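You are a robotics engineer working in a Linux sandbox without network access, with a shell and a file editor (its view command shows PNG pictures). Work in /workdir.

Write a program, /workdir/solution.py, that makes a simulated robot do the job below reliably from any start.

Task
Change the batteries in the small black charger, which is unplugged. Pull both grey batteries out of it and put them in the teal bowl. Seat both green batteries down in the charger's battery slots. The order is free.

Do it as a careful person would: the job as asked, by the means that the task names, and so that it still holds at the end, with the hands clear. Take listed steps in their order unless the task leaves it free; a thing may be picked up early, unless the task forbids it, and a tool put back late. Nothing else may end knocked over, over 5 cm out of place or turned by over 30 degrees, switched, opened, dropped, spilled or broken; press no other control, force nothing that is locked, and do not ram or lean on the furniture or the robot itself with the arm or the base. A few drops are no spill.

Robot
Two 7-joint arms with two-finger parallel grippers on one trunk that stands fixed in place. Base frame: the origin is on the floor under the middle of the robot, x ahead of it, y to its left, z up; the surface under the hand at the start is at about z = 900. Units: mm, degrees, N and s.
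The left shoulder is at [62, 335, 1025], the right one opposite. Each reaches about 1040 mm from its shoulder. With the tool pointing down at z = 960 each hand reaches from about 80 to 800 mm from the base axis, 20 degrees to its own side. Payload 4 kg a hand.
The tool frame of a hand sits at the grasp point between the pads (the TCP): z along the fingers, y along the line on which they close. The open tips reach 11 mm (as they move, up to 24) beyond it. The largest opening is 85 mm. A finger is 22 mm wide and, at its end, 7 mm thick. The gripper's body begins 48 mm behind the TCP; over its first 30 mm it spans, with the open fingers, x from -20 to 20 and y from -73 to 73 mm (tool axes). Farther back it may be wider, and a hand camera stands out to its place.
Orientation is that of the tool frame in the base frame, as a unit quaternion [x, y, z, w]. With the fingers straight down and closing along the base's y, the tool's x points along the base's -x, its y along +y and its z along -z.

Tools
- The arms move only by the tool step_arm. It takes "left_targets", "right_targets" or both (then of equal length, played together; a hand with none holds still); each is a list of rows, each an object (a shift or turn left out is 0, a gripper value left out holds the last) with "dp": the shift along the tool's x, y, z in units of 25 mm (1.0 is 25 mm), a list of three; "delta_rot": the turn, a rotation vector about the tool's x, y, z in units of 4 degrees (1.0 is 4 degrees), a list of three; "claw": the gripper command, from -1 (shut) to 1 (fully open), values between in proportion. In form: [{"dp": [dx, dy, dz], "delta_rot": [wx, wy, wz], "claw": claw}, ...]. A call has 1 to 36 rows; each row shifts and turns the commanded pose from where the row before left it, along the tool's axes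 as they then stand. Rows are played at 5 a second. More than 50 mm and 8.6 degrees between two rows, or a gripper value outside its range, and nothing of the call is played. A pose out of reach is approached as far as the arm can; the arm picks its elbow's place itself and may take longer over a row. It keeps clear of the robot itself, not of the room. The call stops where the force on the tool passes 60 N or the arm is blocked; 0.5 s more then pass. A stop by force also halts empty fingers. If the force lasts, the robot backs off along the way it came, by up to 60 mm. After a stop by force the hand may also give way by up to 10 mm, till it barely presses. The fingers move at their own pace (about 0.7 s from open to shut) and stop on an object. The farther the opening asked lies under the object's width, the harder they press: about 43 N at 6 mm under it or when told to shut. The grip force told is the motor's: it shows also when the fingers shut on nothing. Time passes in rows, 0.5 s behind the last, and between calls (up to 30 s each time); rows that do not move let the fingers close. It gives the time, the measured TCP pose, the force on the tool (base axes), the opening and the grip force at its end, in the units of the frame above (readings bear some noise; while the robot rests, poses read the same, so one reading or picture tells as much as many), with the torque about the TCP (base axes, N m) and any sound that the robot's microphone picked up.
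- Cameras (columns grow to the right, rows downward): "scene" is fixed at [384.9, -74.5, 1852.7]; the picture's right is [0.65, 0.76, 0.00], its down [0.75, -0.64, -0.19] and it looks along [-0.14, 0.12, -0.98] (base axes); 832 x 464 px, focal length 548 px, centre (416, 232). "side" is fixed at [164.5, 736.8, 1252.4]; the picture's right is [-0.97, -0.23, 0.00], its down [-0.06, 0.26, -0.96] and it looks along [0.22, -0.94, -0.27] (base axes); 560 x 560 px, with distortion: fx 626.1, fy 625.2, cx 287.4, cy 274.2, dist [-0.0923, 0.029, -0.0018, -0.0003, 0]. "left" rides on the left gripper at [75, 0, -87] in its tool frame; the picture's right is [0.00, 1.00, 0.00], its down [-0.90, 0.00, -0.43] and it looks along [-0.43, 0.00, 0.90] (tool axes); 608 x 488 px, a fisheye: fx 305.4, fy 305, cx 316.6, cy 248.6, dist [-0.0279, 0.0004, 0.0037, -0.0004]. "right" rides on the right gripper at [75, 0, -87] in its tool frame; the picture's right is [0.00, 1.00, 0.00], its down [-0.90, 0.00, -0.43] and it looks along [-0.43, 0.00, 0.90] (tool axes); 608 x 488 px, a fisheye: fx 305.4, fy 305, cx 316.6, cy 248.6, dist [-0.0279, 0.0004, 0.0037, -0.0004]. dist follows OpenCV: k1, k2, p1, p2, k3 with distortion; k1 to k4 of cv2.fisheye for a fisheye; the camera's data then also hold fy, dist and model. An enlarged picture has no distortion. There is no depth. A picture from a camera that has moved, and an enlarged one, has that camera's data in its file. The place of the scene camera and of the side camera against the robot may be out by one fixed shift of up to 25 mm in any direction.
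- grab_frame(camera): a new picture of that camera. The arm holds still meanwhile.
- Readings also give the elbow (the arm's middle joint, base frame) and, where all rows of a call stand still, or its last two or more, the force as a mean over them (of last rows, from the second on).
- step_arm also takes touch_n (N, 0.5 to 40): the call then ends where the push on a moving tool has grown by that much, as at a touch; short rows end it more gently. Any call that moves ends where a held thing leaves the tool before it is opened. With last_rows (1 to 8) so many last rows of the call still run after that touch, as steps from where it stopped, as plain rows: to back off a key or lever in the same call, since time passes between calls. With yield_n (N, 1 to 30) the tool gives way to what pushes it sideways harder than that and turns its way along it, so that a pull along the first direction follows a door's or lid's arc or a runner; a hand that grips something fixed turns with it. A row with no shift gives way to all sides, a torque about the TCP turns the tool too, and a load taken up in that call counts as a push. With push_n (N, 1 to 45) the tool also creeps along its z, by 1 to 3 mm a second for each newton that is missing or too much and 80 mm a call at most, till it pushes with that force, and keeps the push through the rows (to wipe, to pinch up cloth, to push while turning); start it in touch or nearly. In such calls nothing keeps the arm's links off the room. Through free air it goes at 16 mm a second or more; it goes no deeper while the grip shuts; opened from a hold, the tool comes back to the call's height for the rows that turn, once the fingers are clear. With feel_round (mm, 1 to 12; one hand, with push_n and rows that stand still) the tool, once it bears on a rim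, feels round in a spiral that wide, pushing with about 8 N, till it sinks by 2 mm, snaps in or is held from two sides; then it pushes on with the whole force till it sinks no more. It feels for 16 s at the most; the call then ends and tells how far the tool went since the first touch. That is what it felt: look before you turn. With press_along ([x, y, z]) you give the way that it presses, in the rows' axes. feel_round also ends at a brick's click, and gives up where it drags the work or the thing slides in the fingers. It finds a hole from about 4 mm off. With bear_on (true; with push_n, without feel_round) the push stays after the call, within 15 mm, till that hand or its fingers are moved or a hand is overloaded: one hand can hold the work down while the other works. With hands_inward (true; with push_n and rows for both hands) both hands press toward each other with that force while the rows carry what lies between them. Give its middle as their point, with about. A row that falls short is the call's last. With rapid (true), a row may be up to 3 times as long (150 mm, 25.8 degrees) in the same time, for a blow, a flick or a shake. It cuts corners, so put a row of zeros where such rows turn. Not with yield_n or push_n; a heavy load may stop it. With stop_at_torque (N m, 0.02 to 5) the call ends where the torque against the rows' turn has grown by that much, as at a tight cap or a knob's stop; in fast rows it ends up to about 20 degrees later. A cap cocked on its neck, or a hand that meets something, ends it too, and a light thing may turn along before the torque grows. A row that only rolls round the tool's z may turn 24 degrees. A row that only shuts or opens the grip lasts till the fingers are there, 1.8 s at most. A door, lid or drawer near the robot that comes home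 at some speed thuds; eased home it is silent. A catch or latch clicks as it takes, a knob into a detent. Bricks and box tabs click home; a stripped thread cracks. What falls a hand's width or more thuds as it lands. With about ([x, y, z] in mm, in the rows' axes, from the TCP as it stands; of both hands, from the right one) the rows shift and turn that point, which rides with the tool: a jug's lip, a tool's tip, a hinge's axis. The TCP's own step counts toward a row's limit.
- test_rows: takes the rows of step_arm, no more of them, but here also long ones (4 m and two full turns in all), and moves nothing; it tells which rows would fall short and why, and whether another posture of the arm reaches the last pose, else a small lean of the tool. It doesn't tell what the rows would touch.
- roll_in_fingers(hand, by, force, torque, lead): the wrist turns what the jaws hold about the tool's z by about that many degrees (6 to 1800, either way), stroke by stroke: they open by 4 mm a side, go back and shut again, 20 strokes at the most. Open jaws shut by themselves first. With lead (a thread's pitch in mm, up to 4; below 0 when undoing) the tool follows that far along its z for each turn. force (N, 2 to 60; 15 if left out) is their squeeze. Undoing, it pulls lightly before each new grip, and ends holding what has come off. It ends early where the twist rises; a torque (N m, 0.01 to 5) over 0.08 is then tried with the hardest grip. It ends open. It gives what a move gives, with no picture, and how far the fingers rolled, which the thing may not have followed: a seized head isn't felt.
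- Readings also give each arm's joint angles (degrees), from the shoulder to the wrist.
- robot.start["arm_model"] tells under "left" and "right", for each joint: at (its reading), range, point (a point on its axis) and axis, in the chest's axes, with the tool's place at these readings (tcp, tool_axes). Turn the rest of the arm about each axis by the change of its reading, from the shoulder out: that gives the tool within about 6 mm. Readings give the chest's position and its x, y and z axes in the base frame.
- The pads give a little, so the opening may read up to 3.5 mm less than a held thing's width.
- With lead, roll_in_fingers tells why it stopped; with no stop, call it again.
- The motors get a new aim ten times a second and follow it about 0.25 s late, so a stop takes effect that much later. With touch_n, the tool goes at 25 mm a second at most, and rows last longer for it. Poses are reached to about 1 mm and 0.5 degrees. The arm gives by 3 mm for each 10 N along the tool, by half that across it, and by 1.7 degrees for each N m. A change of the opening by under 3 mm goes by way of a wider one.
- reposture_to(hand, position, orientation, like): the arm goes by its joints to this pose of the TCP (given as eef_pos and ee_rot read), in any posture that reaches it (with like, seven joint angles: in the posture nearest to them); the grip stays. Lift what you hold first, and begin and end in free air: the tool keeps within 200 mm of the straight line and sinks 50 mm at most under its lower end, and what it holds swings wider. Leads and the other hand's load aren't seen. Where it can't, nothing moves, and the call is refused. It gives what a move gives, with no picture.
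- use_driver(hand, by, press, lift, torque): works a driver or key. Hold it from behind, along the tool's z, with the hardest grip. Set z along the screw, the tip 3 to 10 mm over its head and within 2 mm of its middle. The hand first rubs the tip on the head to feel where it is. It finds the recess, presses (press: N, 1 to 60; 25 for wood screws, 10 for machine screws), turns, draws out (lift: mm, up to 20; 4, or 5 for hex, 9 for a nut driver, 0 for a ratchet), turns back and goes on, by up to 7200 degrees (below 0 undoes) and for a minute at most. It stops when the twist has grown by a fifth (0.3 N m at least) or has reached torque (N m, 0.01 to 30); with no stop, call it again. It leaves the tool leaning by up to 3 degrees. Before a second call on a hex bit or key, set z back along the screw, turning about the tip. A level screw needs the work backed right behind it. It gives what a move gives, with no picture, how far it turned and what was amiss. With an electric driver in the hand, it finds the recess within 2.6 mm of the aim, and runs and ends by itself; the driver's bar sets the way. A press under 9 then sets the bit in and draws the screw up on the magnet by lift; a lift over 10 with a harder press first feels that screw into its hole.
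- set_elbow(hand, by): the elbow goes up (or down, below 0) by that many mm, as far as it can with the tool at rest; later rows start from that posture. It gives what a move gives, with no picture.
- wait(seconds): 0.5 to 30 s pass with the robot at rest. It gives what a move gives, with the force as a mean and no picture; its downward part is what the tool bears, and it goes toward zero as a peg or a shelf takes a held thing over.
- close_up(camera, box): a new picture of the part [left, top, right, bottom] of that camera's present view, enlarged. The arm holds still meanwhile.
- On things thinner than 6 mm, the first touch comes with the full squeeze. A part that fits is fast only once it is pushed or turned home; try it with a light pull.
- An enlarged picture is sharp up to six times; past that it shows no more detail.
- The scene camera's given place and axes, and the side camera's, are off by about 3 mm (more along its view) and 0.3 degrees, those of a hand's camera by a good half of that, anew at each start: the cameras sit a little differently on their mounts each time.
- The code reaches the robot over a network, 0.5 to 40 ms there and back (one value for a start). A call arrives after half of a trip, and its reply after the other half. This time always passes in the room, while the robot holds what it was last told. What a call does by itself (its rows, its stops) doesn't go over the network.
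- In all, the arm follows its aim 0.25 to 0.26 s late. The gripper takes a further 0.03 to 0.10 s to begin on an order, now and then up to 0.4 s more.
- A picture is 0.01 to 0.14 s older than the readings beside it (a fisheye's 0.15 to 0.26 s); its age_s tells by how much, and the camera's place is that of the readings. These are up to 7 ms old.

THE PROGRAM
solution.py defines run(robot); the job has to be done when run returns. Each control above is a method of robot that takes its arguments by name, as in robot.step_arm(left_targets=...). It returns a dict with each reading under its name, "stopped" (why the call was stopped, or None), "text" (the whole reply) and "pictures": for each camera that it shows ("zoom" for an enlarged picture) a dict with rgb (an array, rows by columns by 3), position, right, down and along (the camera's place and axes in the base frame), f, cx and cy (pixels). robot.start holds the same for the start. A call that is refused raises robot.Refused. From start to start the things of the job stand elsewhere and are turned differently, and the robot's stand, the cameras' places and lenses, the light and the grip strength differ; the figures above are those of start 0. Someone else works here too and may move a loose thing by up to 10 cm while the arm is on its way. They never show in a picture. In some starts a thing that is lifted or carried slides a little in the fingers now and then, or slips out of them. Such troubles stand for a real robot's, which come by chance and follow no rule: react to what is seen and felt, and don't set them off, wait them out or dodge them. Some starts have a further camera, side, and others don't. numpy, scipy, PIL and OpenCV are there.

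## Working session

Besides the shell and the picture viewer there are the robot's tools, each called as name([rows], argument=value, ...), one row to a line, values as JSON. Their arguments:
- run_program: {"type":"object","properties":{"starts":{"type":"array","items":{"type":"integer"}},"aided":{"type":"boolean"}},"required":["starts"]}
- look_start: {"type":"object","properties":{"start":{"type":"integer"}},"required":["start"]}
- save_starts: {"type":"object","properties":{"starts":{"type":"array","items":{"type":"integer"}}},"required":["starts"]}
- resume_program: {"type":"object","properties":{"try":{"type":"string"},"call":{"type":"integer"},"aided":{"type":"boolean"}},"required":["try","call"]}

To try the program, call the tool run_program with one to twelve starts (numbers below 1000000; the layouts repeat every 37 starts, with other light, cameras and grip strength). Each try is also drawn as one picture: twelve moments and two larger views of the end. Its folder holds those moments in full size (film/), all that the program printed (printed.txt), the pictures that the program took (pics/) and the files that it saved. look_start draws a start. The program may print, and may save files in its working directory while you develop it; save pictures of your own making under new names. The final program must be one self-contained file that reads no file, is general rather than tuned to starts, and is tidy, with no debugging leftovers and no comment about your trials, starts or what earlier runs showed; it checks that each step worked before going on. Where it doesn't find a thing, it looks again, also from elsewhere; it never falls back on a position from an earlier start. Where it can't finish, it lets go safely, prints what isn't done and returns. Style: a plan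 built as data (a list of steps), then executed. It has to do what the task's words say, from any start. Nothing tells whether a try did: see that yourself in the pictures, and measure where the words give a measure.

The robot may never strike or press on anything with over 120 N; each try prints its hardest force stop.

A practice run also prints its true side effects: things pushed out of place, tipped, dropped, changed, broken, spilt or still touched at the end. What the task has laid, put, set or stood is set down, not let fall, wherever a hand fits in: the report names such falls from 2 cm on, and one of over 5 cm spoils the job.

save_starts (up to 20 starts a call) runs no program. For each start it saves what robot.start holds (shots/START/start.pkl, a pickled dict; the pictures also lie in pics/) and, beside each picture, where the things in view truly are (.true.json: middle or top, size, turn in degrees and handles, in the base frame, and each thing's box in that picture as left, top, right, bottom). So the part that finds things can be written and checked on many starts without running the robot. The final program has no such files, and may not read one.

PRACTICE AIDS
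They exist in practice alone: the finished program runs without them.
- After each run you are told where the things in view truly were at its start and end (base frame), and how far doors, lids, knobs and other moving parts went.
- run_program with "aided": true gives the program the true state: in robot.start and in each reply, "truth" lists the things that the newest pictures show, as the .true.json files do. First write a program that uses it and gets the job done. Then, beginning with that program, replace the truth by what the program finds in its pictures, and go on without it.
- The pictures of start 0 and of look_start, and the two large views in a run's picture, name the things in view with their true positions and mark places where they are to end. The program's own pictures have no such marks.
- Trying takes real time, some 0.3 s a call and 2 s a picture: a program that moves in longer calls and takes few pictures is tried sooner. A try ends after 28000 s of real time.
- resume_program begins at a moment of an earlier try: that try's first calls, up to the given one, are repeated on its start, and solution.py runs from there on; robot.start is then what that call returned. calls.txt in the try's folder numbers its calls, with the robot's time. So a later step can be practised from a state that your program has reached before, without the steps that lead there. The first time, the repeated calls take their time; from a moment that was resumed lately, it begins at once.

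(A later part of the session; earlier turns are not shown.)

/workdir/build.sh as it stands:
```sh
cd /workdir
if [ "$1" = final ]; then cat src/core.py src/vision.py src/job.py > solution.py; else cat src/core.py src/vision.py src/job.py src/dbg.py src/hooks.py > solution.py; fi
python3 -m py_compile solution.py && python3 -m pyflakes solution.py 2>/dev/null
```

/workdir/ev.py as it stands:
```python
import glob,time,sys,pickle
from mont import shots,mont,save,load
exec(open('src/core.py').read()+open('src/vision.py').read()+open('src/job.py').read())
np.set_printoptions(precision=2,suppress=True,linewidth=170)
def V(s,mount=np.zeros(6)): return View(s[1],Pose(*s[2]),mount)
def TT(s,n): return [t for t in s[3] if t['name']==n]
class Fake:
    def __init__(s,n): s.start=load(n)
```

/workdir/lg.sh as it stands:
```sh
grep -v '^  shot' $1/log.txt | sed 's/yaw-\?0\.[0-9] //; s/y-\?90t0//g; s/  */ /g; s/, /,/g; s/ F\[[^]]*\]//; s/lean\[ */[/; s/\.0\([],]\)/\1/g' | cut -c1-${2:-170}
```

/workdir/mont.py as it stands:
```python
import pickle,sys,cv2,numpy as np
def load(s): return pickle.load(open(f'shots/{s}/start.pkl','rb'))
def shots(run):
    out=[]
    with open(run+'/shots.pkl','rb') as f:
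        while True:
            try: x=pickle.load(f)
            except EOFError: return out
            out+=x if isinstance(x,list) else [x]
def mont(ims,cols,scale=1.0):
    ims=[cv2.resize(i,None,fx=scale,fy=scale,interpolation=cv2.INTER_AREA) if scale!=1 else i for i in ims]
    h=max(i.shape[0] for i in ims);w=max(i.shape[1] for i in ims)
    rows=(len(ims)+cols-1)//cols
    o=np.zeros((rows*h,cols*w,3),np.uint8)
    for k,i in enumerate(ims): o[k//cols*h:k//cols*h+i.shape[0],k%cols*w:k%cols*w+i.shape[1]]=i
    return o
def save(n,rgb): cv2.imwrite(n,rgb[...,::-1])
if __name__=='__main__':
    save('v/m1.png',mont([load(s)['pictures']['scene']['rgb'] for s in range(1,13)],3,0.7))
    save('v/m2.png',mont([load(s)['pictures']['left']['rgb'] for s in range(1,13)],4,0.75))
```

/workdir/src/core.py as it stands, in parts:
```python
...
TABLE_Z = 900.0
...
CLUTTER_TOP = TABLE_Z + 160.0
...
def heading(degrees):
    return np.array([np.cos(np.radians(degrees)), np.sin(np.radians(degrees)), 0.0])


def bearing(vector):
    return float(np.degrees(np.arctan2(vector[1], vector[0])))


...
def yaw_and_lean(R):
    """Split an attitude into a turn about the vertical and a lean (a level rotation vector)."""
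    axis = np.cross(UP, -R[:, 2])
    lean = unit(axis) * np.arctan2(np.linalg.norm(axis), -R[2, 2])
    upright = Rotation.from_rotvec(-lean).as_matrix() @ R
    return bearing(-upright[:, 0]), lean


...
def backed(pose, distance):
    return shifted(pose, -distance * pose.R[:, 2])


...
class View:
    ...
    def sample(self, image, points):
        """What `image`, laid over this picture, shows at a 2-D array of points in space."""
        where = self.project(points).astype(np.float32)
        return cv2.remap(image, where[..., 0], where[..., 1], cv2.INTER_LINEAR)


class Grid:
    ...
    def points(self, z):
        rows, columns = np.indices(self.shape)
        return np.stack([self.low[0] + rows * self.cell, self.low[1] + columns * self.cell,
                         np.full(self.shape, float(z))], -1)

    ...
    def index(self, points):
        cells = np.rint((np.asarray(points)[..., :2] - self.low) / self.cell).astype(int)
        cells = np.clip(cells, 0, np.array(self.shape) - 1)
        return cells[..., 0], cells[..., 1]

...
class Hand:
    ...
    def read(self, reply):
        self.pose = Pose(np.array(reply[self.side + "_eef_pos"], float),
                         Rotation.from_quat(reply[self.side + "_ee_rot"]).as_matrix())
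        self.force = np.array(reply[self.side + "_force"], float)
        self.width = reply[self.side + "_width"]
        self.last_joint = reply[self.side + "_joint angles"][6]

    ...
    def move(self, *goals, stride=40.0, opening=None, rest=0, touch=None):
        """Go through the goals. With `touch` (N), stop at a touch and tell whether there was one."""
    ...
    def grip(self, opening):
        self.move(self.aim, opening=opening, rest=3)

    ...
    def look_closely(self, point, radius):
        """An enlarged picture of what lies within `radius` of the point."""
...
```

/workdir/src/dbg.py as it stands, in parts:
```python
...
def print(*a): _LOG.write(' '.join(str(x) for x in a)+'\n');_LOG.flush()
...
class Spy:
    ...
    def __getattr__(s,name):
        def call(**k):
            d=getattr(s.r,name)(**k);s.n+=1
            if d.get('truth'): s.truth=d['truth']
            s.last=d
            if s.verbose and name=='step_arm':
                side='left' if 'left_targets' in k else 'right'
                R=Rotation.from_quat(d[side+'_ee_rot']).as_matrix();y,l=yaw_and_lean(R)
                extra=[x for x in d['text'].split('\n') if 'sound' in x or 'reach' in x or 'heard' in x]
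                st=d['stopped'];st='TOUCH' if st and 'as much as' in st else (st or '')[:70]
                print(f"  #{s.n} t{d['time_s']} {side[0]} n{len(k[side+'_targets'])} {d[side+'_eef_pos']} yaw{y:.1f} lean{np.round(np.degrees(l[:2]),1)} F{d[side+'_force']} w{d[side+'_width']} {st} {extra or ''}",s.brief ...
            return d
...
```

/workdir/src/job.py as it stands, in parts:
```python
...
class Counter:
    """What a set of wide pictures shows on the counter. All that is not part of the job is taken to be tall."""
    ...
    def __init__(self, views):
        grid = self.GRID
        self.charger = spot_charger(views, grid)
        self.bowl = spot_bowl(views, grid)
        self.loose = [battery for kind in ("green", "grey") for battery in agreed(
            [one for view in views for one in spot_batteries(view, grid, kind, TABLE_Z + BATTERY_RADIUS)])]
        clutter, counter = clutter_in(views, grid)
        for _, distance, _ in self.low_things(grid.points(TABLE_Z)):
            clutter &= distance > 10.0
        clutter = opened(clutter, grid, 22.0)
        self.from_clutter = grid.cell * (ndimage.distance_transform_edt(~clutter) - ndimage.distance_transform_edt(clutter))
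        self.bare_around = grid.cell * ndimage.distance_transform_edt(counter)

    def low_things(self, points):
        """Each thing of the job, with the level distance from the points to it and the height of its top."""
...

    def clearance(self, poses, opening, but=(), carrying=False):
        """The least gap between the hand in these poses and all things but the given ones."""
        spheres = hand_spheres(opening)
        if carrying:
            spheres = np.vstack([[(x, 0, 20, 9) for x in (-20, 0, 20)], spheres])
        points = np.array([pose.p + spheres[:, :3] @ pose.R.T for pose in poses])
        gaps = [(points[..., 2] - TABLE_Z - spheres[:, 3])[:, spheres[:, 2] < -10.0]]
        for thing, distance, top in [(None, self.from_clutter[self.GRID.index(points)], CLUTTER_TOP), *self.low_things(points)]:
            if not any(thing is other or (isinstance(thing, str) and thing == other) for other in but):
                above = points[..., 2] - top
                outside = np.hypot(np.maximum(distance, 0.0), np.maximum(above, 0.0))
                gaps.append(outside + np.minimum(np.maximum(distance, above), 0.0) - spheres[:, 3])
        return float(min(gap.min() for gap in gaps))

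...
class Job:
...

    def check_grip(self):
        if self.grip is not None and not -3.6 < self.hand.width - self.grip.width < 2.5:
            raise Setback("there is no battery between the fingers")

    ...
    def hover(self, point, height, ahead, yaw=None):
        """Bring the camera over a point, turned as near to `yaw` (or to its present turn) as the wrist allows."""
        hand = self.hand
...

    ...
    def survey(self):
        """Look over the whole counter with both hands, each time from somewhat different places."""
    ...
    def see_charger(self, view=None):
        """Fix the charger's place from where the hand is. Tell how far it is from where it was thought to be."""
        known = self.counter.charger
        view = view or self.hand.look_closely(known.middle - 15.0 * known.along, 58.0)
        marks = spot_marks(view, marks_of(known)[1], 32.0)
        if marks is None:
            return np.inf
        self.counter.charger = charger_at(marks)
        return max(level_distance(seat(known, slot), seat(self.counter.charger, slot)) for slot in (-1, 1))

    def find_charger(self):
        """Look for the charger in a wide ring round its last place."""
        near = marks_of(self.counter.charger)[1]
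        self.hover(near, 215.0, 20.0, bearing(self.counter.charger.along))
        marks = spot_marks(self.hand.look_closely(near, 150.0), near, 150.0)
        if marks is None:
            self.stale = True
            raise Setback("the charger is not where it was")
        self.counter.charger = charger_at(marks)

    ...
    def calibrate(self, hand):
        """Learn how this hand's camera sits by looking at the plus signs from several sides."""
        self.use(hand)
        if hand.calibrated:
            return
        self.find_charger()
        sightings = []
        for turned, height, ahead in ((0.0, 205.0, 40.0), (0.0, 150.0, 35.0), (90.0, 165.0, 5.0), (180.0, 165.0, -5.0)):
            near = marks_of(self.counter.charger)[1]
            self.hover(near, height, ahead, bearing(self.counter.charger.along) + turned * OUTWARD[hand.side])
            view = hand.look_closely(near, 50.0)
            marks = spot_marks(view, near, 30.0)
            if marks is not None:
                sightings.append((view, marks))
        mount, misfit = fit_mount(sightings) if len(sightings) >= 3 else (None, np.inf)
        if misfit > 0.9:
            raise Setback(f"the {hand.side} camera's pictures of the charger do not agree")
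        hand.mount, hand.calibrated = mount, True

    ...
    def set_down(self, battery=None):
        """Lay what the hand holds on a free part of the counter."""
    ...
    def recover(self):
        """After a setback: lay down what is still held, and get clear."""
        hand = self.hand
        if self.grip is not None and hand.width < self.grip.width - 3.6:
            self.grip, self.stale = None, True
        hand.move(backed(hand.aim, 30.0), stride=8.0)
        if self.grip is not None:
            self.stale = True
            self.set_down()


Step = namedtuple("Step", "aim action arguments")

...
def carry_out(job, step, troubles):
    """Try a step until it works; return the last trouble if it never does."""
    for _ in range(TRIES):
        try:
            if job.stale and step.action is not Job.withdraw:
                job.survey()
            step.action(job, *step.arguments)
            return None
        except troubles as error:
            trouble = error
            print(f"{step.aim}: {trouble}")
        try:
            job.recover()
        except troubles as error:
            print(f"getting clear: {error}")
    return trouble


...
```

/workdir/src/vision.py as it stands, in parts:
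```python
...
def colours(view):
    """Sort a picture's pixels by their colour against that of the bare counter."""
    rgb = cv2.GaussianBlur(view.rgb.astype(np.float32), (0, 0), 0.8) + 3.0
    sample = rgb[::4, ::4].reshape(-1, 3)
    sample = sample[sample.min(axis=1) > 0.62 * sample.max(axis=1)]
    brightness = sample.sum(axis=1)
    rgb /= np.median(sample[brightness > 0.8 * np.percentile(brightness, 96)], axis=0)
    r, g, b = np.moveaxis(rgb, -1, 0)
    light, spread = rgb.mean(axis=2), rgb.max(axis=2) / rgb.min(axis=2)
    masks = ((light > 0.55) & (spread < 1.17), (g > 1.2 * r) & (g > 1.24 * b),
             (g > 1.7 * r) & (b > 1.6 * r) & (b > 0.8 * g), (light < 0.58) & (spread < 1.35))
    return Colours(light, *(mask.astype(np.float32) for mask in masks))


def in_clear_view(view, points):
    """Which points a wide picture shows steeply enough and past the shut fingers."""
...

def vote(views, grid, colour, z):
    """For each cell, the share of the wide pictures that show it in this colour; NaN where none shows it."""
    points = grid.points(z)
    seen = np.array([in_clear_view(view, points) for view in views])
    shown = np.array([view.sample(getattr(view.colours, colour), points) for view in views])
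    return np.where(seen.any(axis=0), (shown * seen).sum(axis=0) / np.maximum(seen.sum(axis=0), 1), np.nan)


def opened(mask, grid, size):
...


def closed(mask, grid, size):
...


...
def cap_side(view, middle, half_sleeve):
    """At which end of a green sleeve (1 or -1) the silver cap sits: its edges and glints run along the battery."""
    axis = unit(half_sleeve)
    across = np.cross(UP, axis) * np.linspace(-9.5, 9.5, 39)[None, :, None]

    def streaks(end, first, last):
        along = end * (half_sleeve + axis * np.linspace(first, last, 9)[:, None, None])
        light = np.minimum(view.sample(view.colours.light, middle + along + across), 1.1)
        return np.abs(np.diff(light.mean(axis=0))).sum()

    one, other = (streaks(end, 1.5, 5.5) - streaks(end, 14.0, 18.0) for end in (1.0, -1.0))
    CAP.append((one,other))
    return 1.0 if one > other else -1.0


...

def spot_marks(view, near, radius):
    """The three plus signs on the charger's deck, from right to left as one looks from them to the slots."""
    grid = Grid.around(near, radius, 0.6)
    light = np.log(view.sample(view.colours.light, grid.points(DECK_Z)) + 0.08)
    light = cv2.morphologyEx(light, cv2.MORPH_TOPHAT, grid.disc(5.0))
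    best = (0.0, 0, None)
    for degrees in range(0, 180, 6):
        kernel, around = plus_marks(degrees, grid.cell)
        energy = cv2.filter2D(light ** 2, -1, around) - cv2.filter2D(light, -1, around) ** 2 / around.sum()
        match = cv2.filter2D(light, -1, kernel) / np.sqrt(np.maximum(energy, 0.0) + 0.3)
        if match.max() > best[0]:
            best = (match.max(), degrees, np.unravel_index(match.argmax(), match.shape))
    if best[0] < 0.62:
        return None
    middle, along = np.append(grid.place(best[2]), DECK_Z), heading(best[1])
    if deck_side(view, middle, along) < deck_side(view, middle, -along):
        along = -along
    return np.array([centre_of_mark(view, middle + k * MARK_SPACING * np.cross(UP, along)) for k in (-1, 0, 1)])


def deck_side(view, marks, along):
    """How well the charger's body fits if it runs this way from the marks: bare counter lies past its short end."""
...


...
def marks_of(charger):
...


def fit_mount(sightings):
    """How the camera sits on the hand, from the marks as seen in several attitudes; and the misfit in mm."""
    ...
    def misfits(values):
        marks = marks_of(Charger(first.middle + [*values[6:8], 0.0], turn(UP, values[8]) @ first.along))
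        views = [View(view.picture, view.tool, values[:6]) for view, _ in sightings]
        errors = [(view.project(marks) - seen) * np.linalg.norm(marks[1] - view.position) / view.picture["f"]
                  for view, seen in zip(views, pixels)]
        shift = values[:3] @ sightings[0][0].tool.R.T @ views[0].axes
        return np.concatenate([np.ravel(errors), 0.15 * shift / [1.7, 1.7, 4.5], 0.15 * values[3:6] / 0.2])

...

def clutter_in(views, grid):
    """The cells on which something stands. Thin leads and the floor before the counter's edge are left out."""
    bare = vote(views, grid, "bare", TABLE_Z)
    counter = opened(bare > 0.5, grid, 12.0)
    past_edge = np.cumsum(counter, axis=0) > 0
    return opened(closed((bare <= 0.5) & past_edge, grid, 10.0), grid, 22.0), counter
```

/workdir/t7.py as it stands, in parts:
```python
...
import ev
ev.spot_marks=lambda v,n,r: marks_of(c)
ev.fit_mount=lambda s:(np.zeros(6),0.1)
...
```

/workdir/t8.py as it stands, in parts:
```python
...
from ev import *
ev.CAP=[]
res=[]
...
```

```bash
cd /workdir && python3 - <<'E'
s=open('src/vision.py').read()
s=s.replace("    CAP.append((one,other))\n","")
s=s.replace('''def spot_marks(view, near, radius):
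    """The three plus signs on the charger's deck, from right to left as one looks from them to the slots."""''','''def spot_marks(view, near, radius, facing=None):
    """The three plus signs on the charger's deck, from right to left as one looks from them to the slots.

    `facing` is roughly the way to the slots, if that is known.
    """''')
s=s.replace('''    if deck_side(view, middle, along) < deck_side(view, middle, -along):
        along = -along
''','''    if facing is None:
        facing = max(along, -along, key=lambda way: deck_side(view, middle, way))
    along = along * np.sign(along @ facing)
''')
open('src/vision.py','w').write(s)
s=open('src/job.py').read()
s=s.replace("marks = spot_marks(view, marks_of(known)[1], 32.0)","marks = spot_marks(view, marks_of(known)[1], 32.0, known.along)")
s=s.replace('''        near = marks_of(self.counter.charger)[1]
        self.hover(near, 215.0, 20.0, bearing(self.counter.charger.along))
        marks = spot_marks(self.hand.look_closely(near, 150.0), near, 150.0)
''','''        near, along = marks_of(self.counter.charger)[1], self.counter.charger.along
        self.hover(near, 215.0, 20.0, bearing(along))
        known = any(hand.calibrated for hand in self.hands)
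        marks = spot_marks(self.hand.look_closely(near, 150.0), near, 150.0, along if known else None)
''')
s=s.replace("marks = spot_marks(view, near, 30.0)","marks = spot_marks(view, near, 30.0, self.counter.charger.along)")
s=s.replace('''            if job.stale and step.action is not Job.withdraw:
                job.survey()
''','''            if job.grip is not None:
                job.set_down()
            if job.stale and step.action is not Job.withdraw:
                job.survey()
''')
s=s.replace('''        if self.grip is not None and hand.width < self.grip.width - 3.6:
            self.grip, self.stale = None, True
        hand.move(backed(hand.aim, 30.0), stride=8.0)
        if self.grip is not None:
            self.stale = True
            self.set_down()
''','''        if self.grip is not None:
            self.stale = True
            if not self.holds():
                self.grip = None
        hand.move(backed(hand.aim, 30.0), stride=8.0)
''')
s=s.replace('''    def check_grip(self):
        if self.grip is not None and not -3.6 < self.hand.width - self.grip.width < 2.5:
''','''    def holds(self):
        return self.hand.width > self.grip.width - 3.6

    def check_grip(self):
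        if self.grip is not None and not (self.holds() and self.hand.width < self.grip.width + 2.5):
''')
open('src/job.py','w').write(s)
s=open('src/dbg.py').read()
s=s.replace("""w{d[side+'_width']} {st}""","""w{d[side+'_width']} J{[int(d[side+'_joint angles'][i]) for i in (0,1,2,6)]} {st}""")
open('src/dbg.py','w').write(s)
E
sed -i 's/^ev.CAP=\[\]/ev.CAP=[(0,0)]/; /ev.CAP.clear/d' t8.py
sh build.sh
cat > t9.py <<'E'
from ev import *
S=shots(sys.argv[1])
cur=[]
for i,s in enumerate(S):
    if 'calibrate' in s[0] and 'find_charger' not in s[0]:
        v=V(s);c=np.array(TT(s,'battery charger')[0]['centre'],float);m=spot_marks(v,c*[1,1,0]+[-28,0,919],30,np.array([1.,0,0]))
        cur.append((v,m));y,l=yaw_and_lean(v.tool.R);print(i,round(y),np.degrees(l[:2]),v.position-m[1],m[1],np.linalg.norm(m[2]-m[0])/2)
        if len(cur)==4: print(fit_mount(cur),fit_mount(cur[:3]),fit_mount(cur[1:]));cur=[]
E
python3 t9.py runs/017_start61
```

```text
9 0 [ 3.79 -4.81] [-43.54  -5.75 197.2 ] [552.54  80.65 919.  ] 11.044178158796834
10 0 [ 1.27 -1.6 ] [-35.47  -1.28 147.5 ] [553.67  80.88 919.  ] 11.027180788712057
11 -89 [ 0.33 -0.16] [  1.22   6.48 164.7 ] [552.98  79.92 919.  ] 11.01128800823395
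12 -179 [ 0.23 -0.23] [ -3.51   0.7  164.3 ] [552.31  80.5  919.  ] 11.024458290419473
(array([ 3.06, -0.55,  0.6 , -0.14, -0.9 ,  0.12]), 0.24471337578313496) (array([ 2.61, -0.84,  1.86, -0.14, -0.77, -0.07]), 0.1994182188165961) (array([ 0.59, -0.31,  0.64, -0.06,  0.01,  0.13]), 0.07666658091559601)
18 0 [ 0.23 -0.46] [-40.49  -1.73 205.8 ] [552.89  80.03 919.  ] 11.124377973854372
19 0 [ 0.35 -0.34] [-35.94  -1.72 151.  ] [552.64  79.92 919.  ] 11.166829909380054
20 90 [ 0.16 -0.32] [ -0.21  -7.35 164.2 ] [552.21  80.65 919.  ] 11.142253606386507
21 -180 [ 0.   -0.34] [ -3.7   -1.75 163.7 ] [551.8   80.55 919.  ] 11.123987832870698
(array([-0.49,  0.45,  1.96,  0.07,  0.27, -0.11]), 0.06232830002892113) (array([-0.38,  0.5 ,  1.77,  0.08,  0.26,  0.  ]), 0.05051022860513846) (array([ 0.11,  0.36,  1.88,  0.04,  0.04, -0.13]), 0.07243587617798976)
```

```bash
cd /workdir && sed -i 's/0.15 \* shift \/ \[1.7, 1.7, 4.5\], 0.15 \* values\[3:6\] \/ 0.2/0.4 * shift \/ [1.7, 1.7, 4.5], 0.4 * values[3:6] \/ 0.2/' src/vision.py && sed -i 's/if misfit > 0.9:/if misfit > 1.3:/' src/job.py && python3 t9.py runs/017_start61 | grep array; sh build.sh; python3 t7.py runs/015_start61 2>&1 | tail -3
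```

```text
(array([ 1.24, -0.31,  0.73, -0.04, -0.29,  0.01]), 0.528691824637847) (array([ 0.9 , -0.61,  2.26, -0.03, -0.22, -0.02]), 0.43823856679997253) (array([ 0.58, -0.17,  0.45, -0.01,  0.02,  0.03]), 0.0885732349273933)
(array([-0.03,  0.29,  1.72,  0.02,  0.12, -0.02]), 0.13513252795091693) (array([ 0.17,  0.24,  1.07,  0.02,  0.1 , -0.  ]), 0.1425694110597864) (array([ 0.19,  0.27,  1.58,  0.  ,  0.03, -0.03]), 0.12224804531459736)
  File "<string>", line 863, in calibrate
  File "<string>", line 839, in find_charger
TypeError: <lambda>() takes 3 positional arguments but 4 were given
```

run_program(starts=[61,40], aided=true)

```text
start 61: the program ran to its end; ended at 236 s after 148 calls; force stops 0; side effects: none; picture: runs/018_start61/film.png
truly, at the start (base frame, mm): spent battery middle [587.0, 68.0, 932.0], turned 90.0 degrees; teal baby bowl middle [447.0, -59.0, 921.0], turned 139.0 degrees; spent battery middle [586.0, 92.0, 932.0], turned 90.0 degrees; rechargeable battery middle [307.0, 183.0, 907.0], turned 90.0 degrees; battery charger bay top [587.0, 80.0, 921.0], turned -90.0 degrees; rechargeable battery middle [330.0, 29.0, 907.0], turned 90.0 degrees; empty drink can middle [400.0, -220.0, 957.0], turned 90.0 degrees; iron heat dial middle [640.0, 335.0, 979.0], turned to 0.0 degrees (shut 0.0, open 270.0); battery charger middle [580.0, 80.0, 916.0], turned -90.0 degrees; battery charger left contact spring middle [615.0, 93.0, 928.0], slid to 0.9 (shut 0.0, open 4.0); can crusher lever middle [588.0, -400.0, 1153.0], turned to 50.0 degrees (shut -8.0, open 50.0); iron middle [640.0, 350.0, 976.0], turned -90.0 degrees; battery charger right contact spring middle [615.0, 67.0, 928.0], slid to 0.9 (shut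 0.0, open 4.0); battery charger cord middle [674.0, 65.0, 922.0]; nappy unit top drawer middle [492.0, 304.0, 758.0], slid to 0.0 (shut 0.0, open 400.0)
truly, at the end (base frame, mm): spent battery middle [446.0, -72.0, 911.0], turned 90.0 degrees; teal baby bowl middle [447.0, -59.0, 921.0], turned 139.0 degrees; spent battery middle [444.0, -43.0, 911.0], turned 90.0 degrees; rechargeable battery middle [588.0, 104.0, 931.0], turned -93.0 degrees; battery charger bay top [587.0, 87.0, 921.0], turned -93.0 degrees; rechargeable battery middle [586.0, 75.0, 931.0], turned -93.0 degrees; empty drink can middle [400.0, -220.0, 957.0], turned 90.0 degrees; can crusher lever middle [588.0, -400.0, 1153.0], turned to 50.0 degrees (shut -8.0, open 50.0); iron heat dial middle [640.0, 335.0, 979.0], turned to 0.0 degrees (shut 0.0, open 270.0); face flannel middle [603.0, 549.0, 901.0]; iron middle [640.0, 350.0, 976.0], turned -90.0 degrees
truly, parts that move: iron heat dial turns from 0 (shut) to 270 (open) degrees: 0 at the start, 0 to 0 on the way, 0 at the end; battery charger left contact spring slides from 0 (shut) to 4 (open) mm: 0.9 at the start, -0 to 1.4 on the way, 1.3 at the end; can crusher lever turns from -8 (shut) to 50 (open) degrees: 50 at the start, 50 to 50 on the way, 50 at the end; battery charger right contact spring slides from 0 (shut) to 4 (open) mm: 0.9 at the start, -0 to 1.4 on the way, 1.4 at the end; nappy unit top drawer slides from 0 (shut) to 400 (open) mm: 0 at the start, 0 to 0 on the way, 0 at the end; dog unit drawer slides from 0 (shut) to 400 (open) mm: 0 at the start, 0 to 0 on the way, 0 at the end; nappy unit second drawer slides from 0 (shut) to 400 (open) mm: 0 at the start, 0 to 0 on the way, 0 at the end

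start 40: the program ran to its end; ended at 251 s after 162 calls; force stops 0; side effects: none; picture: runs/018_start40/film.png
truly, at the start (base frame, mm): spent battery middle [587.0, 68.0, 932.0], turned 90.0 degrees; teal baby bowl middle [646.0, -205.0, 921.0], turned -165.0 degrees; spent battery middle [587.0, 92.0, 932.0], turned 90.0 degrees; rechargeable battery middle [497.0, 154.0, 907.0], turned 90.0 degrees; battery charger bay top [587.0, 80.0, 921.0], turned -90.0 degrees; rechargeable battery middle [537.0, 273.0, 907.0], turned 90.0 degrees; empty drink can middle [400.0, -220.0, 957.0], turned 90.0 degrees; battery charger middle [580.0, 80.0, 916.0], turned -90.0 degrees; battery charger left contact spring middle [615.0, 93.0, 928.0], slid to 0.9 (shut 0.0, open 4.0); iron heat dial middle [640.0, 335.0, 979.0], turned to 0.0 degrees (shut 0.0, open 270.0); battery charger right contact spring middle [615.0, 67.0, 928.0], slid to 0.9 (shut 0.0, open 4.0); iron middle [640.0, 350.0, 976.0], turned -90.0 degrees; battery charger cord middle [674.0, 64.0, 922.0]; can crusher lever middle [588.0, -400.0, 1153.0], turned to 50.0 degrees (shut -8.0, open 50.0); nappy unit top drawer middle [492.0, 304.0, 758.0], slid to 0.0 (shut 0.0, open 400.0); battery charger plug middle [760.0, 80.0, 921.0], turned -90.0 degrees
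truly, at the end (base frame, mm): spent battery middle [637.0, -218.0, 911.0], turned 60.0 degrees; teal baby bowl middle [646.0, -205.0, 921.0], turned -165.0 degrees; spent battery middle [649.0, -194.0, 911.0], turned 76.0 degrees; rechargeable battery middle [584.0, 91.0, 931.0], turned -89.0 degrees; battery charger bay top [585.0, 81.0, 921.0], turned -89.0 degrees; rechargeable battery middle [537.0, 273.0, 907.0], turned 90.0 degrees; empty drink can middle [400.0, -220.0, 957.0], turned 90.0 degrees; can crusher lever middle [588.0, -400.0, 1153.0], turned to 50.0 degrees (shut -8.0, open 50.0); iron heat dial middle [640.0, 335.0, 979.0], turned to 0.0 degrees (shut 0.0, open 270.0); face flannel middle [604.0, 549.0, 901.0]; iron middle [640.0, 350.0, 976.0], turned -90.0 degrees
truly, parts that move: battery charger left contact spring slides from 0 (shut) to 4 (open) mm: 0.9 at the start, -0 to 1.4 on the way, 1.4 at the end; iron heat dial turns from 0 (shut) to 270 (open) degrees: 0 at the start, 0 to 0 on the way, 0 at the end; battery charger right contact spring slides from 0 (shut) to 4 (open) mm: 0.9 at the start, -0 to 1 on the way, -0 at the end; can crusher lever turns from -8 (shut) to 50 (open) degrees: 50 at the start, 50 to 50 on the way, 50 at the end; nappy unit top drawer slides from 0 (shut) to 400 (open) mm: 0 at the start, 0 to 0 on the way, 0 at the end; dog unit drawer slides from 0 (shut) to 400 (open) mm: 0 at the start, 0 to 0 on the way, 0 at the end
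```

```bash
cd /workdir && sed -i 's/lambda v,n,r: marks_of/lambda v,n,r,f=None: marks_of/' t7.py; sh lg.sh runs/018_start61 190 | awk '/count_greys/{f=1} f' | head -80
```

```text
> count_greys 2
 #72 t115.3 r n16 [270.3,-418.9,1150.1] yaw-49.8 [0. 0.1] w0.3 J[1,-12,18,146] 
 #73 t117.7 l n9 [348.4,230.7,987.6] yaw49.9 [0.2 -0.1] w0.3 J[8,4,-10,110] | Sl0.0 Sr0.0 ch(581,87,916)y-91t0
> see_battery (green,[307.84,183.7,907],[1,0,-0])
> choose_grip Way(0,left,[303.8 183.7 926.5],y-180,(26.00,14.00,([4,0,19.47],0.00)))
 #75 t120.7 l n10 [606.8,88.5,1096] yaw1.4 [-0.1 -0. ] w0.3 J[18,45,-18,150] 
 #77 t124.1 l n4 [587.9,87.9,1035.6] yaw1.4 [-0.2 -0. ] w0.3 J[16,40,-19,147] 
 #79 t125.5 l n3 [592.8,86.2,1000.3] yaw1.4 [-0.1 -0. ] w0.3 J[16,42,-19,146] 
 #81 t129.7 l n16 [554.2,156.3,994] yaw89.0 [0. -0.] w0.3 J[19,31,0,71] 
 #83 t133.6 l n15 [473.2,87.5,995.8] yaw179.0 [-0.2 0. ] w0.3 J[43,25,20,-21] 
> fit_mount ([0.06,0.06,0.95,-0.03,0.04,-0.06],0.26)
 #85 t135.9 l n7 [304.5,183,962.6] yaw-180.0 [0.2 -0. ] w26.4 J[48,2,18,-29] 
> see_battery (green,[306.97,183.15,907],[1,-0,-0])
 #87 t137.0 l n2 [302.6,183,963.8] yaw-180.0 [0.2 -0. ] w26.4 J[48,2,18,-29] 
 #88 t139.4 l n9 [303,182.7,927.1] yaw-180.0 [0.3 0.1] w26.4 J[47,6,18,-28] 
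 #89 t140.9 l n4 [303,182.7,927.1] yaw179.5 [0.3 0.1] w14.0 J[47,6,18,-27] | gr(307,183,907)y89t1
 #90 t142.4 l n5 [302.4,183.1,951.9] yaw179.5 [0.3 0.1] w14.0 J[47,3,17,-29] | gr(307,183,932)y89t1
 #91 t148.4 l n27 [588.1,97.3,1003.2] [-0.3 -15.2] w14.0 J[22,29,-8,146] | gr(589,97,982)y-91t15
> see_charger ([588.51,87.04,931],[1,-0.01,0])
> spot_held ([4.9,0,20.08],1.06)
 #93 t150.5 l n6 [589.4,97.6,970.4] [-0.4 -14.1] w14.0 J[21,31,-8,146] | gr(590,98,950)y-91t14
> see_charger ([589.12,86.8,931],[1,-0.01,0])
> spot_held ([4.5,0,20.09],1.06)
 #95 t151.8 l n2 [590.6,98.8,974.4] [-0.4 -14.1] w14.0 J[21,31,-8,146] | gr(591,99,954)y-91t14
 #96 t154.9 l n13 [590.5,98.6,957.1] [-0.4 -14.1] w14.0 J[21,32,-8,146] TOUCH | ch(582,87,916)y-91t0 gr(591,99,936)y-91t14
 #97 t156.4 l n5 [586.1,99,958.2] [-0.4 -14.1] w14.0 J[21,31,-8,145] | ch(581,87,916)y-91t0 gr(587,99,938)y-91t14
 #98 t157.7 l n4 [588.2,98.5,956.3] [0.1 -9.1] w14.0 J[20,35,-9,148] | gr(587,99,936)y-90t9
 #99 t159.2 l n4 [588.3,99,955] [0.1 -9.1] w17.7 J[20,35,-9,148] | ch(580,91,916)y-93t0 gr(587,101,935)y-90t18
 #100 t160.6 l n4 [585.4,98.2,978.3] [0.1 -9.1] w17.7 J[20,33,-10,148] | gr(587,101,935)y-90t19
 #101 t162.5 l n6 [610.6,87.8,1107.7] yaw1.4 [0.3 0. ] w17.7 J[21,47,-10,152] 
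> see_charger ([587.01,90.92,931],[1,-0.06,0])
> green_in (green,[587.76,100.99,931],[-1,0.04,0])
 #103 t165.4 l n10 [596.1,100.2,973.9] yaw-3.3 [0.5 0.3] w0.0 J[18,41,-11,155] 
 #104 t166.4 l n2 [596.2,100.4,972.9] yaw-3.3 [0.5 0.3] w0.0 J[18,41,-11,155] 
 #105 t167.3 l n2 [596.2,100.4,972.9] yaw-3.3 [0.5 0.3] w0.0 J[18,41,-11,155] 
 #106 t168.2 l n2 [594.8,101.3,973.2] yaw-3.3 [0.5 0.3] w0.0 J[18,41,-11,155] 
 #107 t169.1 l n2 [596.1,100.3,973] yaw-3.3 [0.5 0.3] w0.0 J[18,41,-11,155] 
 #108 t172.2 l n19 [596,99.8,961.4] yaw-3.3 [0.3 -0. ] w0.0 J[17,41,-11,155] TOUCH | Sl1.4 gr(587,100,931)y-93t16
 #109 t173.1 l n2 [595.4,100.2,970.4] yaw-3.3 [0.3 -0.1] w0.0 J[17,41,-11,155] 
> press -0.57
 #110 t174.1 l n2 [574.5,101.8,972] yaw-3.3 [0.2 0.2] w0.0 J[17,38,-12,154] 
 #111 t176.6 l n14 [575.1,102.1,961.3] yaw-3.3 [0.2 0.3] w0.0 J[17,39,-12,154] TOUCH 
 #112 t177.5 l n2 [574.3,102.1,971.7] yaw-3.3 [0.1 0.3] w0.0 J[17,38,-12,154] 
> press -0.67
DBG press -1.9 -0.6 -0.7
 #113 t179.8 l n9 [396.5,24.7,989.1] yaw-3.1 [-0.3 0. ] w0.0 J[29,23,-17,134] 
> see_battery (green,[330.51,29.31,907],[1,0,0])
> choose_grip Way(0,left,[326.5 29.3 926.5],y180,(26.00,14.00,([4,0,19.47],0.00)))
 #115 t186.2 l n27 [326.5,27.7,965.4] yaw-179.9 [-0.3 -0.1] w25.9 J[62,17,18,-41] 
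> see_battery (green,[330.23,29.25,907],[1,0,-0])
 #117 t187.3 l n2 [326.2,28.9,964.2] yaw-179.9 [-0.2 -0.1] w25.9 J[62,17,18,-41] 
 #118 t189.6 l n9 [326.2,29.2,926.9] yaw-179.9 [-0.2 -0.1] w25.9 J[61,20,17,-40] 
 #119 t191.3 l n4 [326.3,29.2,927.1] yaw-179.5 [-0.3 -0.1] w14.0 J[61,20,17,-40] | gr(330,29,907)y91t1
 #120 t192.8 l n5 [326.3,28.2,951.7] yaw-179.5 [-0.3 -0.1] w14.0 J[62,18,18,-41] | gr(330,28,932)y91t1
 #121 t198.8 l n27 [586.6,76.3,1005.9] yaw-2.2 [4.1 -15.3] w14.0 J[23,32,-13,140] | gr(588,78,986)y-91t16
> see_charger ([587.45,91.22,931],[1,-0.06,0])
> spot_held ([4.6,0,19.9],-0.00)
 #123 t200.9 l n6 [587.3,76.4,973.8] yaw-2.7 [4. -15.4] w14.0 J[23,33,-13,139] | gr(589,78,954)y-92t16
> see_charger ([587.76,90.71,931],[1,-0.06,0])
> spot_held ([4.6,0,19.9],-0.00)
 #125 t202.2 l n2 [588.2,77.7,973.5] yaw-2.7 [4. -15.4] w14.0 J[23,33,-13,139] | gr(590,79,954)y-92t16
 #126 t203.2 l n2 [587.1,76.3,973.4] yaw-2.7 [4. -15.4] w14.0 J[23,33,-13,139] | gr(589,78,953)y-92t16
 #127 t204.1 l n2 [588.4,76.6,973.2] yaw-2.7 [4. -15.4] w14.0 J[23,33,-13,139] | gr(590,78,953)y-92t16
 #128 t207.0 l n13 [588.6,76.8,957.3] yaw-2.7 [4. -15.4] w14.0 J[23,34,-13,138] TOUCH | gr(590,78,937)y-92t16
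 #129 t208.5 l n5 [583.8,76.7,957.2] yaw-2.7 [4. -15.4] w14.0 J[23,34,-13,137] | gr(585,78,937)y-92t16
 #130 t209.8 l n4 [586.5,76.3,955.4] yaw-2.9 [4. -10.5] w14.0 J[22,37,-15,141] | ch(581,91,916)y-93t0 gr(586,78,935)y-92t12 gr(588,100,931)y-93t16
 #131 t211.4 l n4 [586.5,76.1,954.5] yaw-2.9 [4. -10.5] w17.7 J[22,37,-15,141] | ch(580,87,916)y-93t0 gr(586,76,935)y-92t12 gr(588,104,931)y-93t9
 #132 t212.7 l n4 [582.4,75,978.3] yaw-2.9 [3.9 -10.7] w17.7 J[22,35,-15,142] | gr(586,77,935)y-93t11
 #133 t214.6 l n6 [610.9,94.9,1097.9] yaw1.7 [-0.1 0.1] w17.7 J[18,45,-17,151] 
> see_charger ([587.77,86.8,931],[1,-0.06,0])
> green_in (green,[587.54,76.26,931],[-1,0.06,0])
 #135 t217.5 l n10 [595.3,75.6,972.2] yaw-3.3 [-0. -0.1] w0.1 J[16,43,-19,150] 
 #136 t220.6 l n19 [594.8,74.8,961.5] yaw-3.3 [-0.1 -0.3] w0.1 J[16,43,-19,149] TOUCH | Sl1.3 Sr1.4 gr(586,76,931)y-93t6
 #137 t221.5 l n2 [595.4,75.4,971.9] yaw-3.3 [-0.2 0.1] w0.1 J[16,43,-19,150] 
> press -0.47
 #138 t222.4 l n2 [574.8,79.3,973] yaw-3.2 [-0.2 0.1] w0.1 J[16,40,-20,148] 
 #139 t223.3 l n2 [574.2,76.6,972.7] yaw-3.3 [-0.2 0.2] w0.1 J[16,41,-20,148] 
 #140 t225.9 l n14 [573.6,75.5,961.4] yaw-3.3 [-0.2 0.2] w0.1 J[16,41,-20,148] TOUCH | gr(586,75,931)y-93t7
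 #141 t226.8 l n2 [573.6,75.6,971.9] yaw-3.3 [-0.2 0.1] w0.1 J[16,41,-20,148] 
> press -0.57
```

```bash
cd /workdir && sh lg.sh runs/018_start40 190 | awk '/DBG press/{f=1} f' | head -70
```

```text
DBG press -1.2 -0.7 -0.5
 #112 t184.6 l n11 [597.3,292.6,1110.3] yaw19.9 [0.2 0. ] w0.0 J[-10,36,-35,144] 
> see_battery (green,[537.55,271.78,907],[1,0,-0])
> choose_grip Way(0,left,[533.6 271.8 926.5],y-180,(26.00,14.00,([4,0,19.47],0.00)))
 #114 t191.1 l n28 [534.9,271.1,964.6] yaw179.8 [0.1 0.1] w25.9 J[4,27,-3,-8] 
> see_battery (green,[537.22,272.3,907],[1,-0,-0])
 #116 t192.2 l n2 [532.9,272.8,964.6] yaw179.8 [0.1 -0. ] w25.9 J[4,26,-3,-8] 
 #117 t194.2 l n9 [532.4,272.5,938] yaw179.8 [0.1 -0. ] w25.9 J[4,28,-3,-8] TOUCH 
seat a green battery in the right slot: the hand met something on its way to the battery
 #118 t195.5 l n4 [533.3,271.9,968.4] yaw179.8 [0.1 -0. ] w25.9 J[4,26,-3,-8] 
 #119 t197.2 l n6 [472.5,272.9,990.4] yaw179.8 [0.1 -0. ] w25.9 J[5,17,-3,-8] 
> see_battery (green,[537.48,272.3,907],[1,0,0])
> choose_grip Way(0,left,[533.5 272.3 926.5],y180,(26.00,14.00,([4,0,19.47],0.00)))
 #121 t199.3 l n6 [534.1,272.2,964.6] yaw179.8 [0.1 0.1] w25.9 J[4,26,-3,-8] 
> see_battery (green,[537.05,272.3,907],[1,-0,-0])
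 #123 t200.4 l n2 [534,272.1,964.7] yaw179.8 [0.1 -0. ] w25.9 J[4,26,-3,-8] 
 #124 t201.3 l n2 [532.6,272,964.8] yaw179.8 [0.1 -0. ] w25.9 J[4,26,-3,-8] 
 #125 t203.3 l n9 [532.6,272.4,938.5] yaw179.8 [0.1 -0. ] w25.9 J[4,28,-2,-8] TOUCH 
seat a green battery in the right slot: the hand met something on its way to the battery
 #126 t204.7 l n4 [533,271.9,968.8] yaw179.8 [0.1 -0. ] w25.9 J[5,26,-2,-8] 
 #127 t206.4 l n6 [472.3,271.7,990.3] yaw179.8 [0.1 -0. ] w25.9 J[5,17,-3,-9] 
> see_battery (green,[537.1,272.79,907],[1,0,-0])
> choose_grip Way(0,left,[533.1 272.8 926.5],y-180,(26.00,14.00,([4,0,19.47],0.00)))
 #129 t208.4 l n6 [533.3,272.3,964.9] yaw179.8 [0.1 0.1] w25.9 J[5,26,-2,-7] 
> see_battery (green,[537.58,272.4,907],[1,-0.01,-0])
 #131 t210.4 l n9 [532.7,272.3,939.8] yaw179.8 [0.1 -0. ] w25.9 J[5,28,-2,-8] TOUCH 
seat a green battery in the right slot: the hand met something on its way to the battery
 #132 t211.8 l n4 [533.2,272.6,970] yaw179.8 [0.1 -0. ] w25.9 J[5,26,-2,-7] 
 #133 t213.6 l n6 [472.6,272.2,990.3] yaw179.8 [0.1 -0. ] w25.9 J[5,17,-3,-8] 
> see_battery (green,[537.29,272.58,907],[1,0.01,-0])
> choose_grip Way(0,left,[533.3 272.5 926.5],y-180,(26.00,14.00,([4,0,19.47],0.00)))
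 #135 t215.6 l n6 [534.1,272.1,963.1] yaw-179.2 [-0.2 -0. ] w25.9 J[5,26,-2,-8] 
> see_battery (green,[537.03,272.57,907],[1,-0,-0])
 #137 t216.7 l n2 [533.1,272.8,964.7] yaw-179.7 [-0.2 -0.1] w25.9 J[4,26,-2,-7] 
 #138 t218.7 l n9 [533,272.6,939.2] yaw-179.7 [-0.2 -0.1] w25.9 J[4,28,-2,-8] TOUCH 
seat a green battery in the right slot: the hand met something on its way to the battery
 #139 t220.1 l n4 [533.2,273.9,969.7] yaw-179.7 [-0.3 -0.1] w25.9 J[4,26,-2,-7] 
 #140 t221.8 l n6 [471.3,272.4,990.2] yaw-179.7 [0.1 0.2] w25.9 J[5,17,-3,-9] 
> see_battery (green,[537.25,272.57,907],[1,0,0])
> choose_grip Way(0,left,[533.3 272.6 926.5],y180,(26.00,14.00,([4,0,19.47],0.00)))
 #142 t223.9 l n6 [532.9,273.4,964.6] yaw179.7 [0. -0.] w25.9 J[5,26,-2,-7] 
> see_battery (green,[537.09,272.03,907],[1,0.01,-0])
 #144 t225.0 l n2 [533,272,965] yaw-179.8 [0. -0.] w25.9 J[5,26,-2,-8] 
 #145 t227.0 l n9 [533,271.8,937.9] yaw-179.8 [0. -0.2] w25.9 J[5,28,-2,-8] TOUCH 
seat a green battery in the right slot: the hand met something on its way to the battery
 #146 t228.4 l n4 [533.1,271.9,968.5] yaw-179.8 [0. -0.1] w25.9 J[5,26,-2,-8] 
Not done: seat a green battery in the right slot (the hand met something on its way to the battery).
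 #147 t234.8 l n29 [605.8,80.4,1097.1] [-0.1 0.5] w25.9 J[16,48,-34,146] 
> see_charger ([584.88,80.12,931],[1,0.02,-0])
> green_in None
check the charger and the bowl: a green battery is not in its slot
 #149 t236.6 l n4 [605.5,80.8,1126] [-0.9 -2. ] w25.9 J[17,46,-34,147] 
 #150 t237.7 l n3 [606.3,80.4,1097.1] [0.1 0.3] w25.9 J[16,48,-34,146] 
> see_charger ([584.84,79.91,931],[1,0.02,-0])
> green_in None
check the charger and the bowl: a green battery is not in its slot
 #152 t239.3 l n4 [605.9,80.8,1126.7] yaw1.0 [-0.8 -2. ] w25.9 J[17,47,-34,147] 
 #153 t240.5 l n3 [605.9,80.5,1096.8] [0.1 0.3] w25.9 J[16,48,-34,146] 
> see_charger ([584.79,80.27,931],[1,0.02,-0])
> green_in None
check the charger and the bowl: a green battery is not in its slot
 #155 t242.3 l n4 [606.6,80.1,1126.9] yaw1.0 [-1.1 -1.6] w25.9 J[17,47,-33,147] 
 #156 t243.4 l n3 [606,80.8,1096.6] yaw1.0 [-0.1 0.5] w25.9 J[16,48,-34,146] 
> see_charger ([584.71,79.98,931],[1,0.02,-0])
> green_in None
check the charger and the bowl: a green battery is not in its slot
 #158 t245.1 l n4 [606.7,80.7,1125.7] yaw1.0 [-1.1 -1.7] w25.9 J[17,47,-33,147] 
 #159 t246.2 l n3 [605.9,80.5,1096.1] yaw1.0 [-0.1 0.5] w25.9 J[16,47,-33,146] 
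> see_charger ([584.7,79.93,931],[1,0.02,-0])
> green_in None
```

```bash
cd /workdir && cat > t10.py <<'E'
from ev import *
ims=[]
for r in sys.argv[1:]:
    S=[s for s in shots(r) if 'survey' in s[0]][:8];vs=[V(s) for s in S]
    c=Counter(vs);G=c.GRID
    pts=G.points(900);acc=[];
    for v in vs:
        x=v.sample(v.rgb,pts).astype(float);x[~in_clear_view(v,pts)]=np.nan;acc.append(x)
    im=np.nan_to_num(np.nanmedian(acc,0)).astype(np.uint8)
    b=np.nan_to_num(vote(vs,G,'bare',900));im2=(np.dstack([b,b,b])*220).astype(np.uint8)
    for I in(im,im2):
        I[abs(c.from_clutter)<2.5]=(255,0,0);ims.append(I[::-1,::-1].copy())
save('v/a.png',mont(ims,2,1.1))
E
python3 t10.py runs/018_start61 runs/018_start40 2>/dev/null
```

```text
(no output)
```

View /workdir/v/a.png

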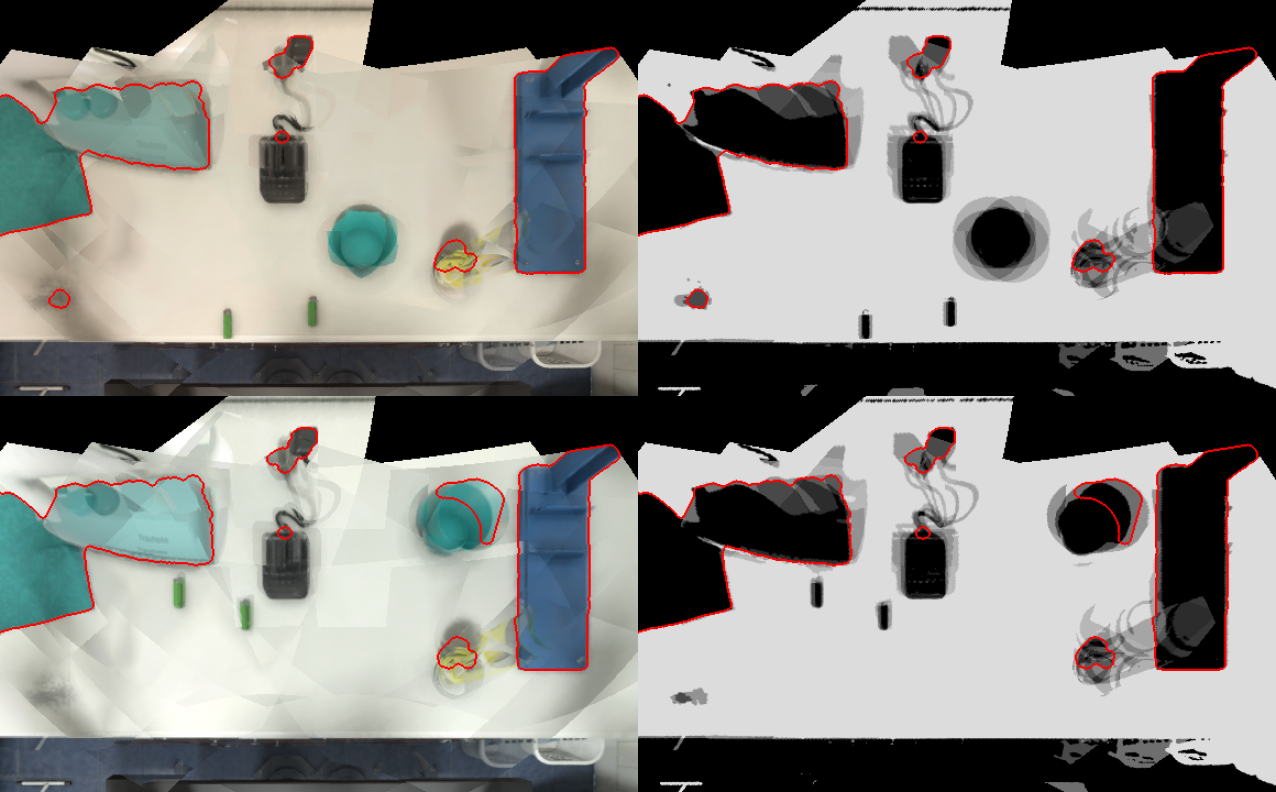

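```bash
cd /workdir && python3 - <<'E'
s=open('src/vision.py').read()
s=s.replace('''    masks = ((light > 0.55) & (spread < 1.17), (g''','''    edges = cv2.dilate(ndimage.gaussian_gradient_magnitude(light, 1.0), np.ones((3, 3)))
    masks = ((light > 0.55) & (spread < 1.17) & (edges < 0.022), (g''')
s=s.replace('''def vote(views, grid, colour, z):
    """For each cell, the share of the wide pictures that show it in this colour; NaN where none shows it."""
    points = grid.points(z)
    seen = np.array([in_clear_view(view, points) for view in views])
''','''def vote(views, grid, colour, z, hidden=None):
    """For each cell, the share of the wide pictures that show it in this colour; NaN where none shows it."""
    points = grid.points(z)
    seen = np.array([in_clear_view(view, points) for view in views])
    if hidden is not None:
        seen &= ~hidden
''')
a=s.index("def clutter_in(")
s=s[:a]+'''def clutter_in(views, grid, hidden):
    """The cells on which something stands, and those that are bare.

    Stains, thin leads and the floor before the counter's edge do not count as clutter.
    """
    bare, bare_above = (vote(views, grid, "bare", z, hidden) for z in (TABLE_Z, TABLE_Z + 25.0))
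    counter = opened(bare > 0.5, grid, 12.0)
    past_edge = np.cumsum(counter, axis=0) > 0
    return opened(closed((bare <= 0.5) & (bare_above <= 0.5) & past_edge, grid, 10.0), grid, 26.0), counter
'''
open('src/vision.py','w').write(s)
s=open('src/job.py').read()
s=s.replace('''        clutter, counter = clutter_in(views, grid)
        for _, distance, _ in self.low_things(grid.points(TABLE_Z)):
            clutter &= distance > 10.0
        clutter = opened(clutter, grid, 22.0)
''','''        clutter, counter = clutter_in(views, grid, np.array([self.hidden_in(view) for view in views]))
''')
s=s.replace('''    def clearance(self, poses''','''    def hidden_in(self, view):
        """The cells that the things of the job cover or hide in this picture."""
        points, hidden = self.GRID.points(TABLE_Z), np.zeros(self.GRID.shape, bool)
        for height in (0.0, 14.0, 32.0, 41.0):
            on_the_way = points + (view.position - points) * height / (view.position[2] - TABLE_Z)
            for _, distance, top in self.low_things(on_the_way):
                hidden |= (distance < 10.0) & (top >= TABLE_Z + height)
        return hidden

    def clearance(self, poses''')
s=s.replace('''        for thing, distance, top in [(None, self.from_clutter[self.GRID.index(points)], CLUTTER_TOP), *self.low_things(points)]:
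            if not any(thing is other or (isinstance(thing, str) and thing == other) for other in but):
''','''        clutter = ("clutter", self.from_clutter[self.GRID.index(points)], CLUTTER_TOP)
        for thing, distance, top in (clutter, *self.low_things(points)):
            if not any(thing is other for other in but):
''')
open('src/job.py','w').write(s)
E
grep -n '"charger"\|"bowl"' src/job.py
cat > t10.py <<'E'
from ev import *
ims=[]
for r in sys.argv[1:]:
    S=[s for s in shots(r) if 'survey' in s[0]][:8];vs=[V(s) for s in S]
    t0=time.time();c=Counter(vs);G=c.GRID
    pts=G.points(900)
    can=c.charger.middle+[-183,-300,0]
    if len(S[0])>3:
        tc=[t for s in S for t in TT(s,'empty drink can')]
        if tc: can=np.array(tc[0]['centre'],float)
    ring=np.array([can+33*heading(a) for a in range(0,360,15)])
    print(r,round(time.time()-t0,1),'can edge from clutter: max',c.from_clutter[G.index(ring)].max().round(),'min',c.from_clutter[G.index(ring)].min().round())
    b=np.nan_to_num(vote(vs,G,'bare',900));I=(np.dstack([b,b,b])*220).astype(np.uint8)
    I[abs(c.from_clutter)<2.5]=(255,0,0);I[G.index(np.array([can+33*heading(a) for a in range(0,360,2)]))]=(0,200,255);ims.append(I[::-1,::-1].copy())
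save('v/a.png',mont(ims,3,.8))
E
python3 t10.py runs/018_* runs/015_start{45,49,51,53,59} runs/008_start7 2>/dev/null
```

```text
35:            yield "charger", distance_to_box(points, body, self.charger.along, 43.0, 28.0) - 10.0, SEAT_Z + 9.0
37:            yield "bowl", np.linalg.norm(points[..., :2] - self.bowl[:2], axis=-1) - BOWL_RADIUS, BOWL_RIM_Z
224:        for name in ("charger", "bowl"):
321:            return battery.kind == kind and self.counter.under(battery.middle) not in ("charger", "bowl")
426:                gap = self.counter.clearance([pose, raised(pose, 40.0)], 20.0, but=("bowl", *self.counter.loose))
459:                cost = tightness(self.counter.clearance([on, out], 16.0, but=("charger",))) - 0.5 * pitch
runs/018_start40 7.5 can edge from clutter: max 6.0 min -34.0
runs/018_start61 6.9 can edge from clutter: max 8.0 min -36.0
runs/015_start45 7.5 can edge from clutter: max -3.0 min -37.0
runs/015_start49 5.6 can edge from clutter: max -2.0 min -33.0
runs/015_start51 5.5 can edge from clutter: max -2.0 min -30.0
runs/015_start53 4.7 can edge from clutter: max 4.0 min -35.0
runs/015_start59 5.0 can edge from clutter: max -2.0 min -30.0
runs/008_start7 4.6 can edge from clutter: max 4.0 min -33.0
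```

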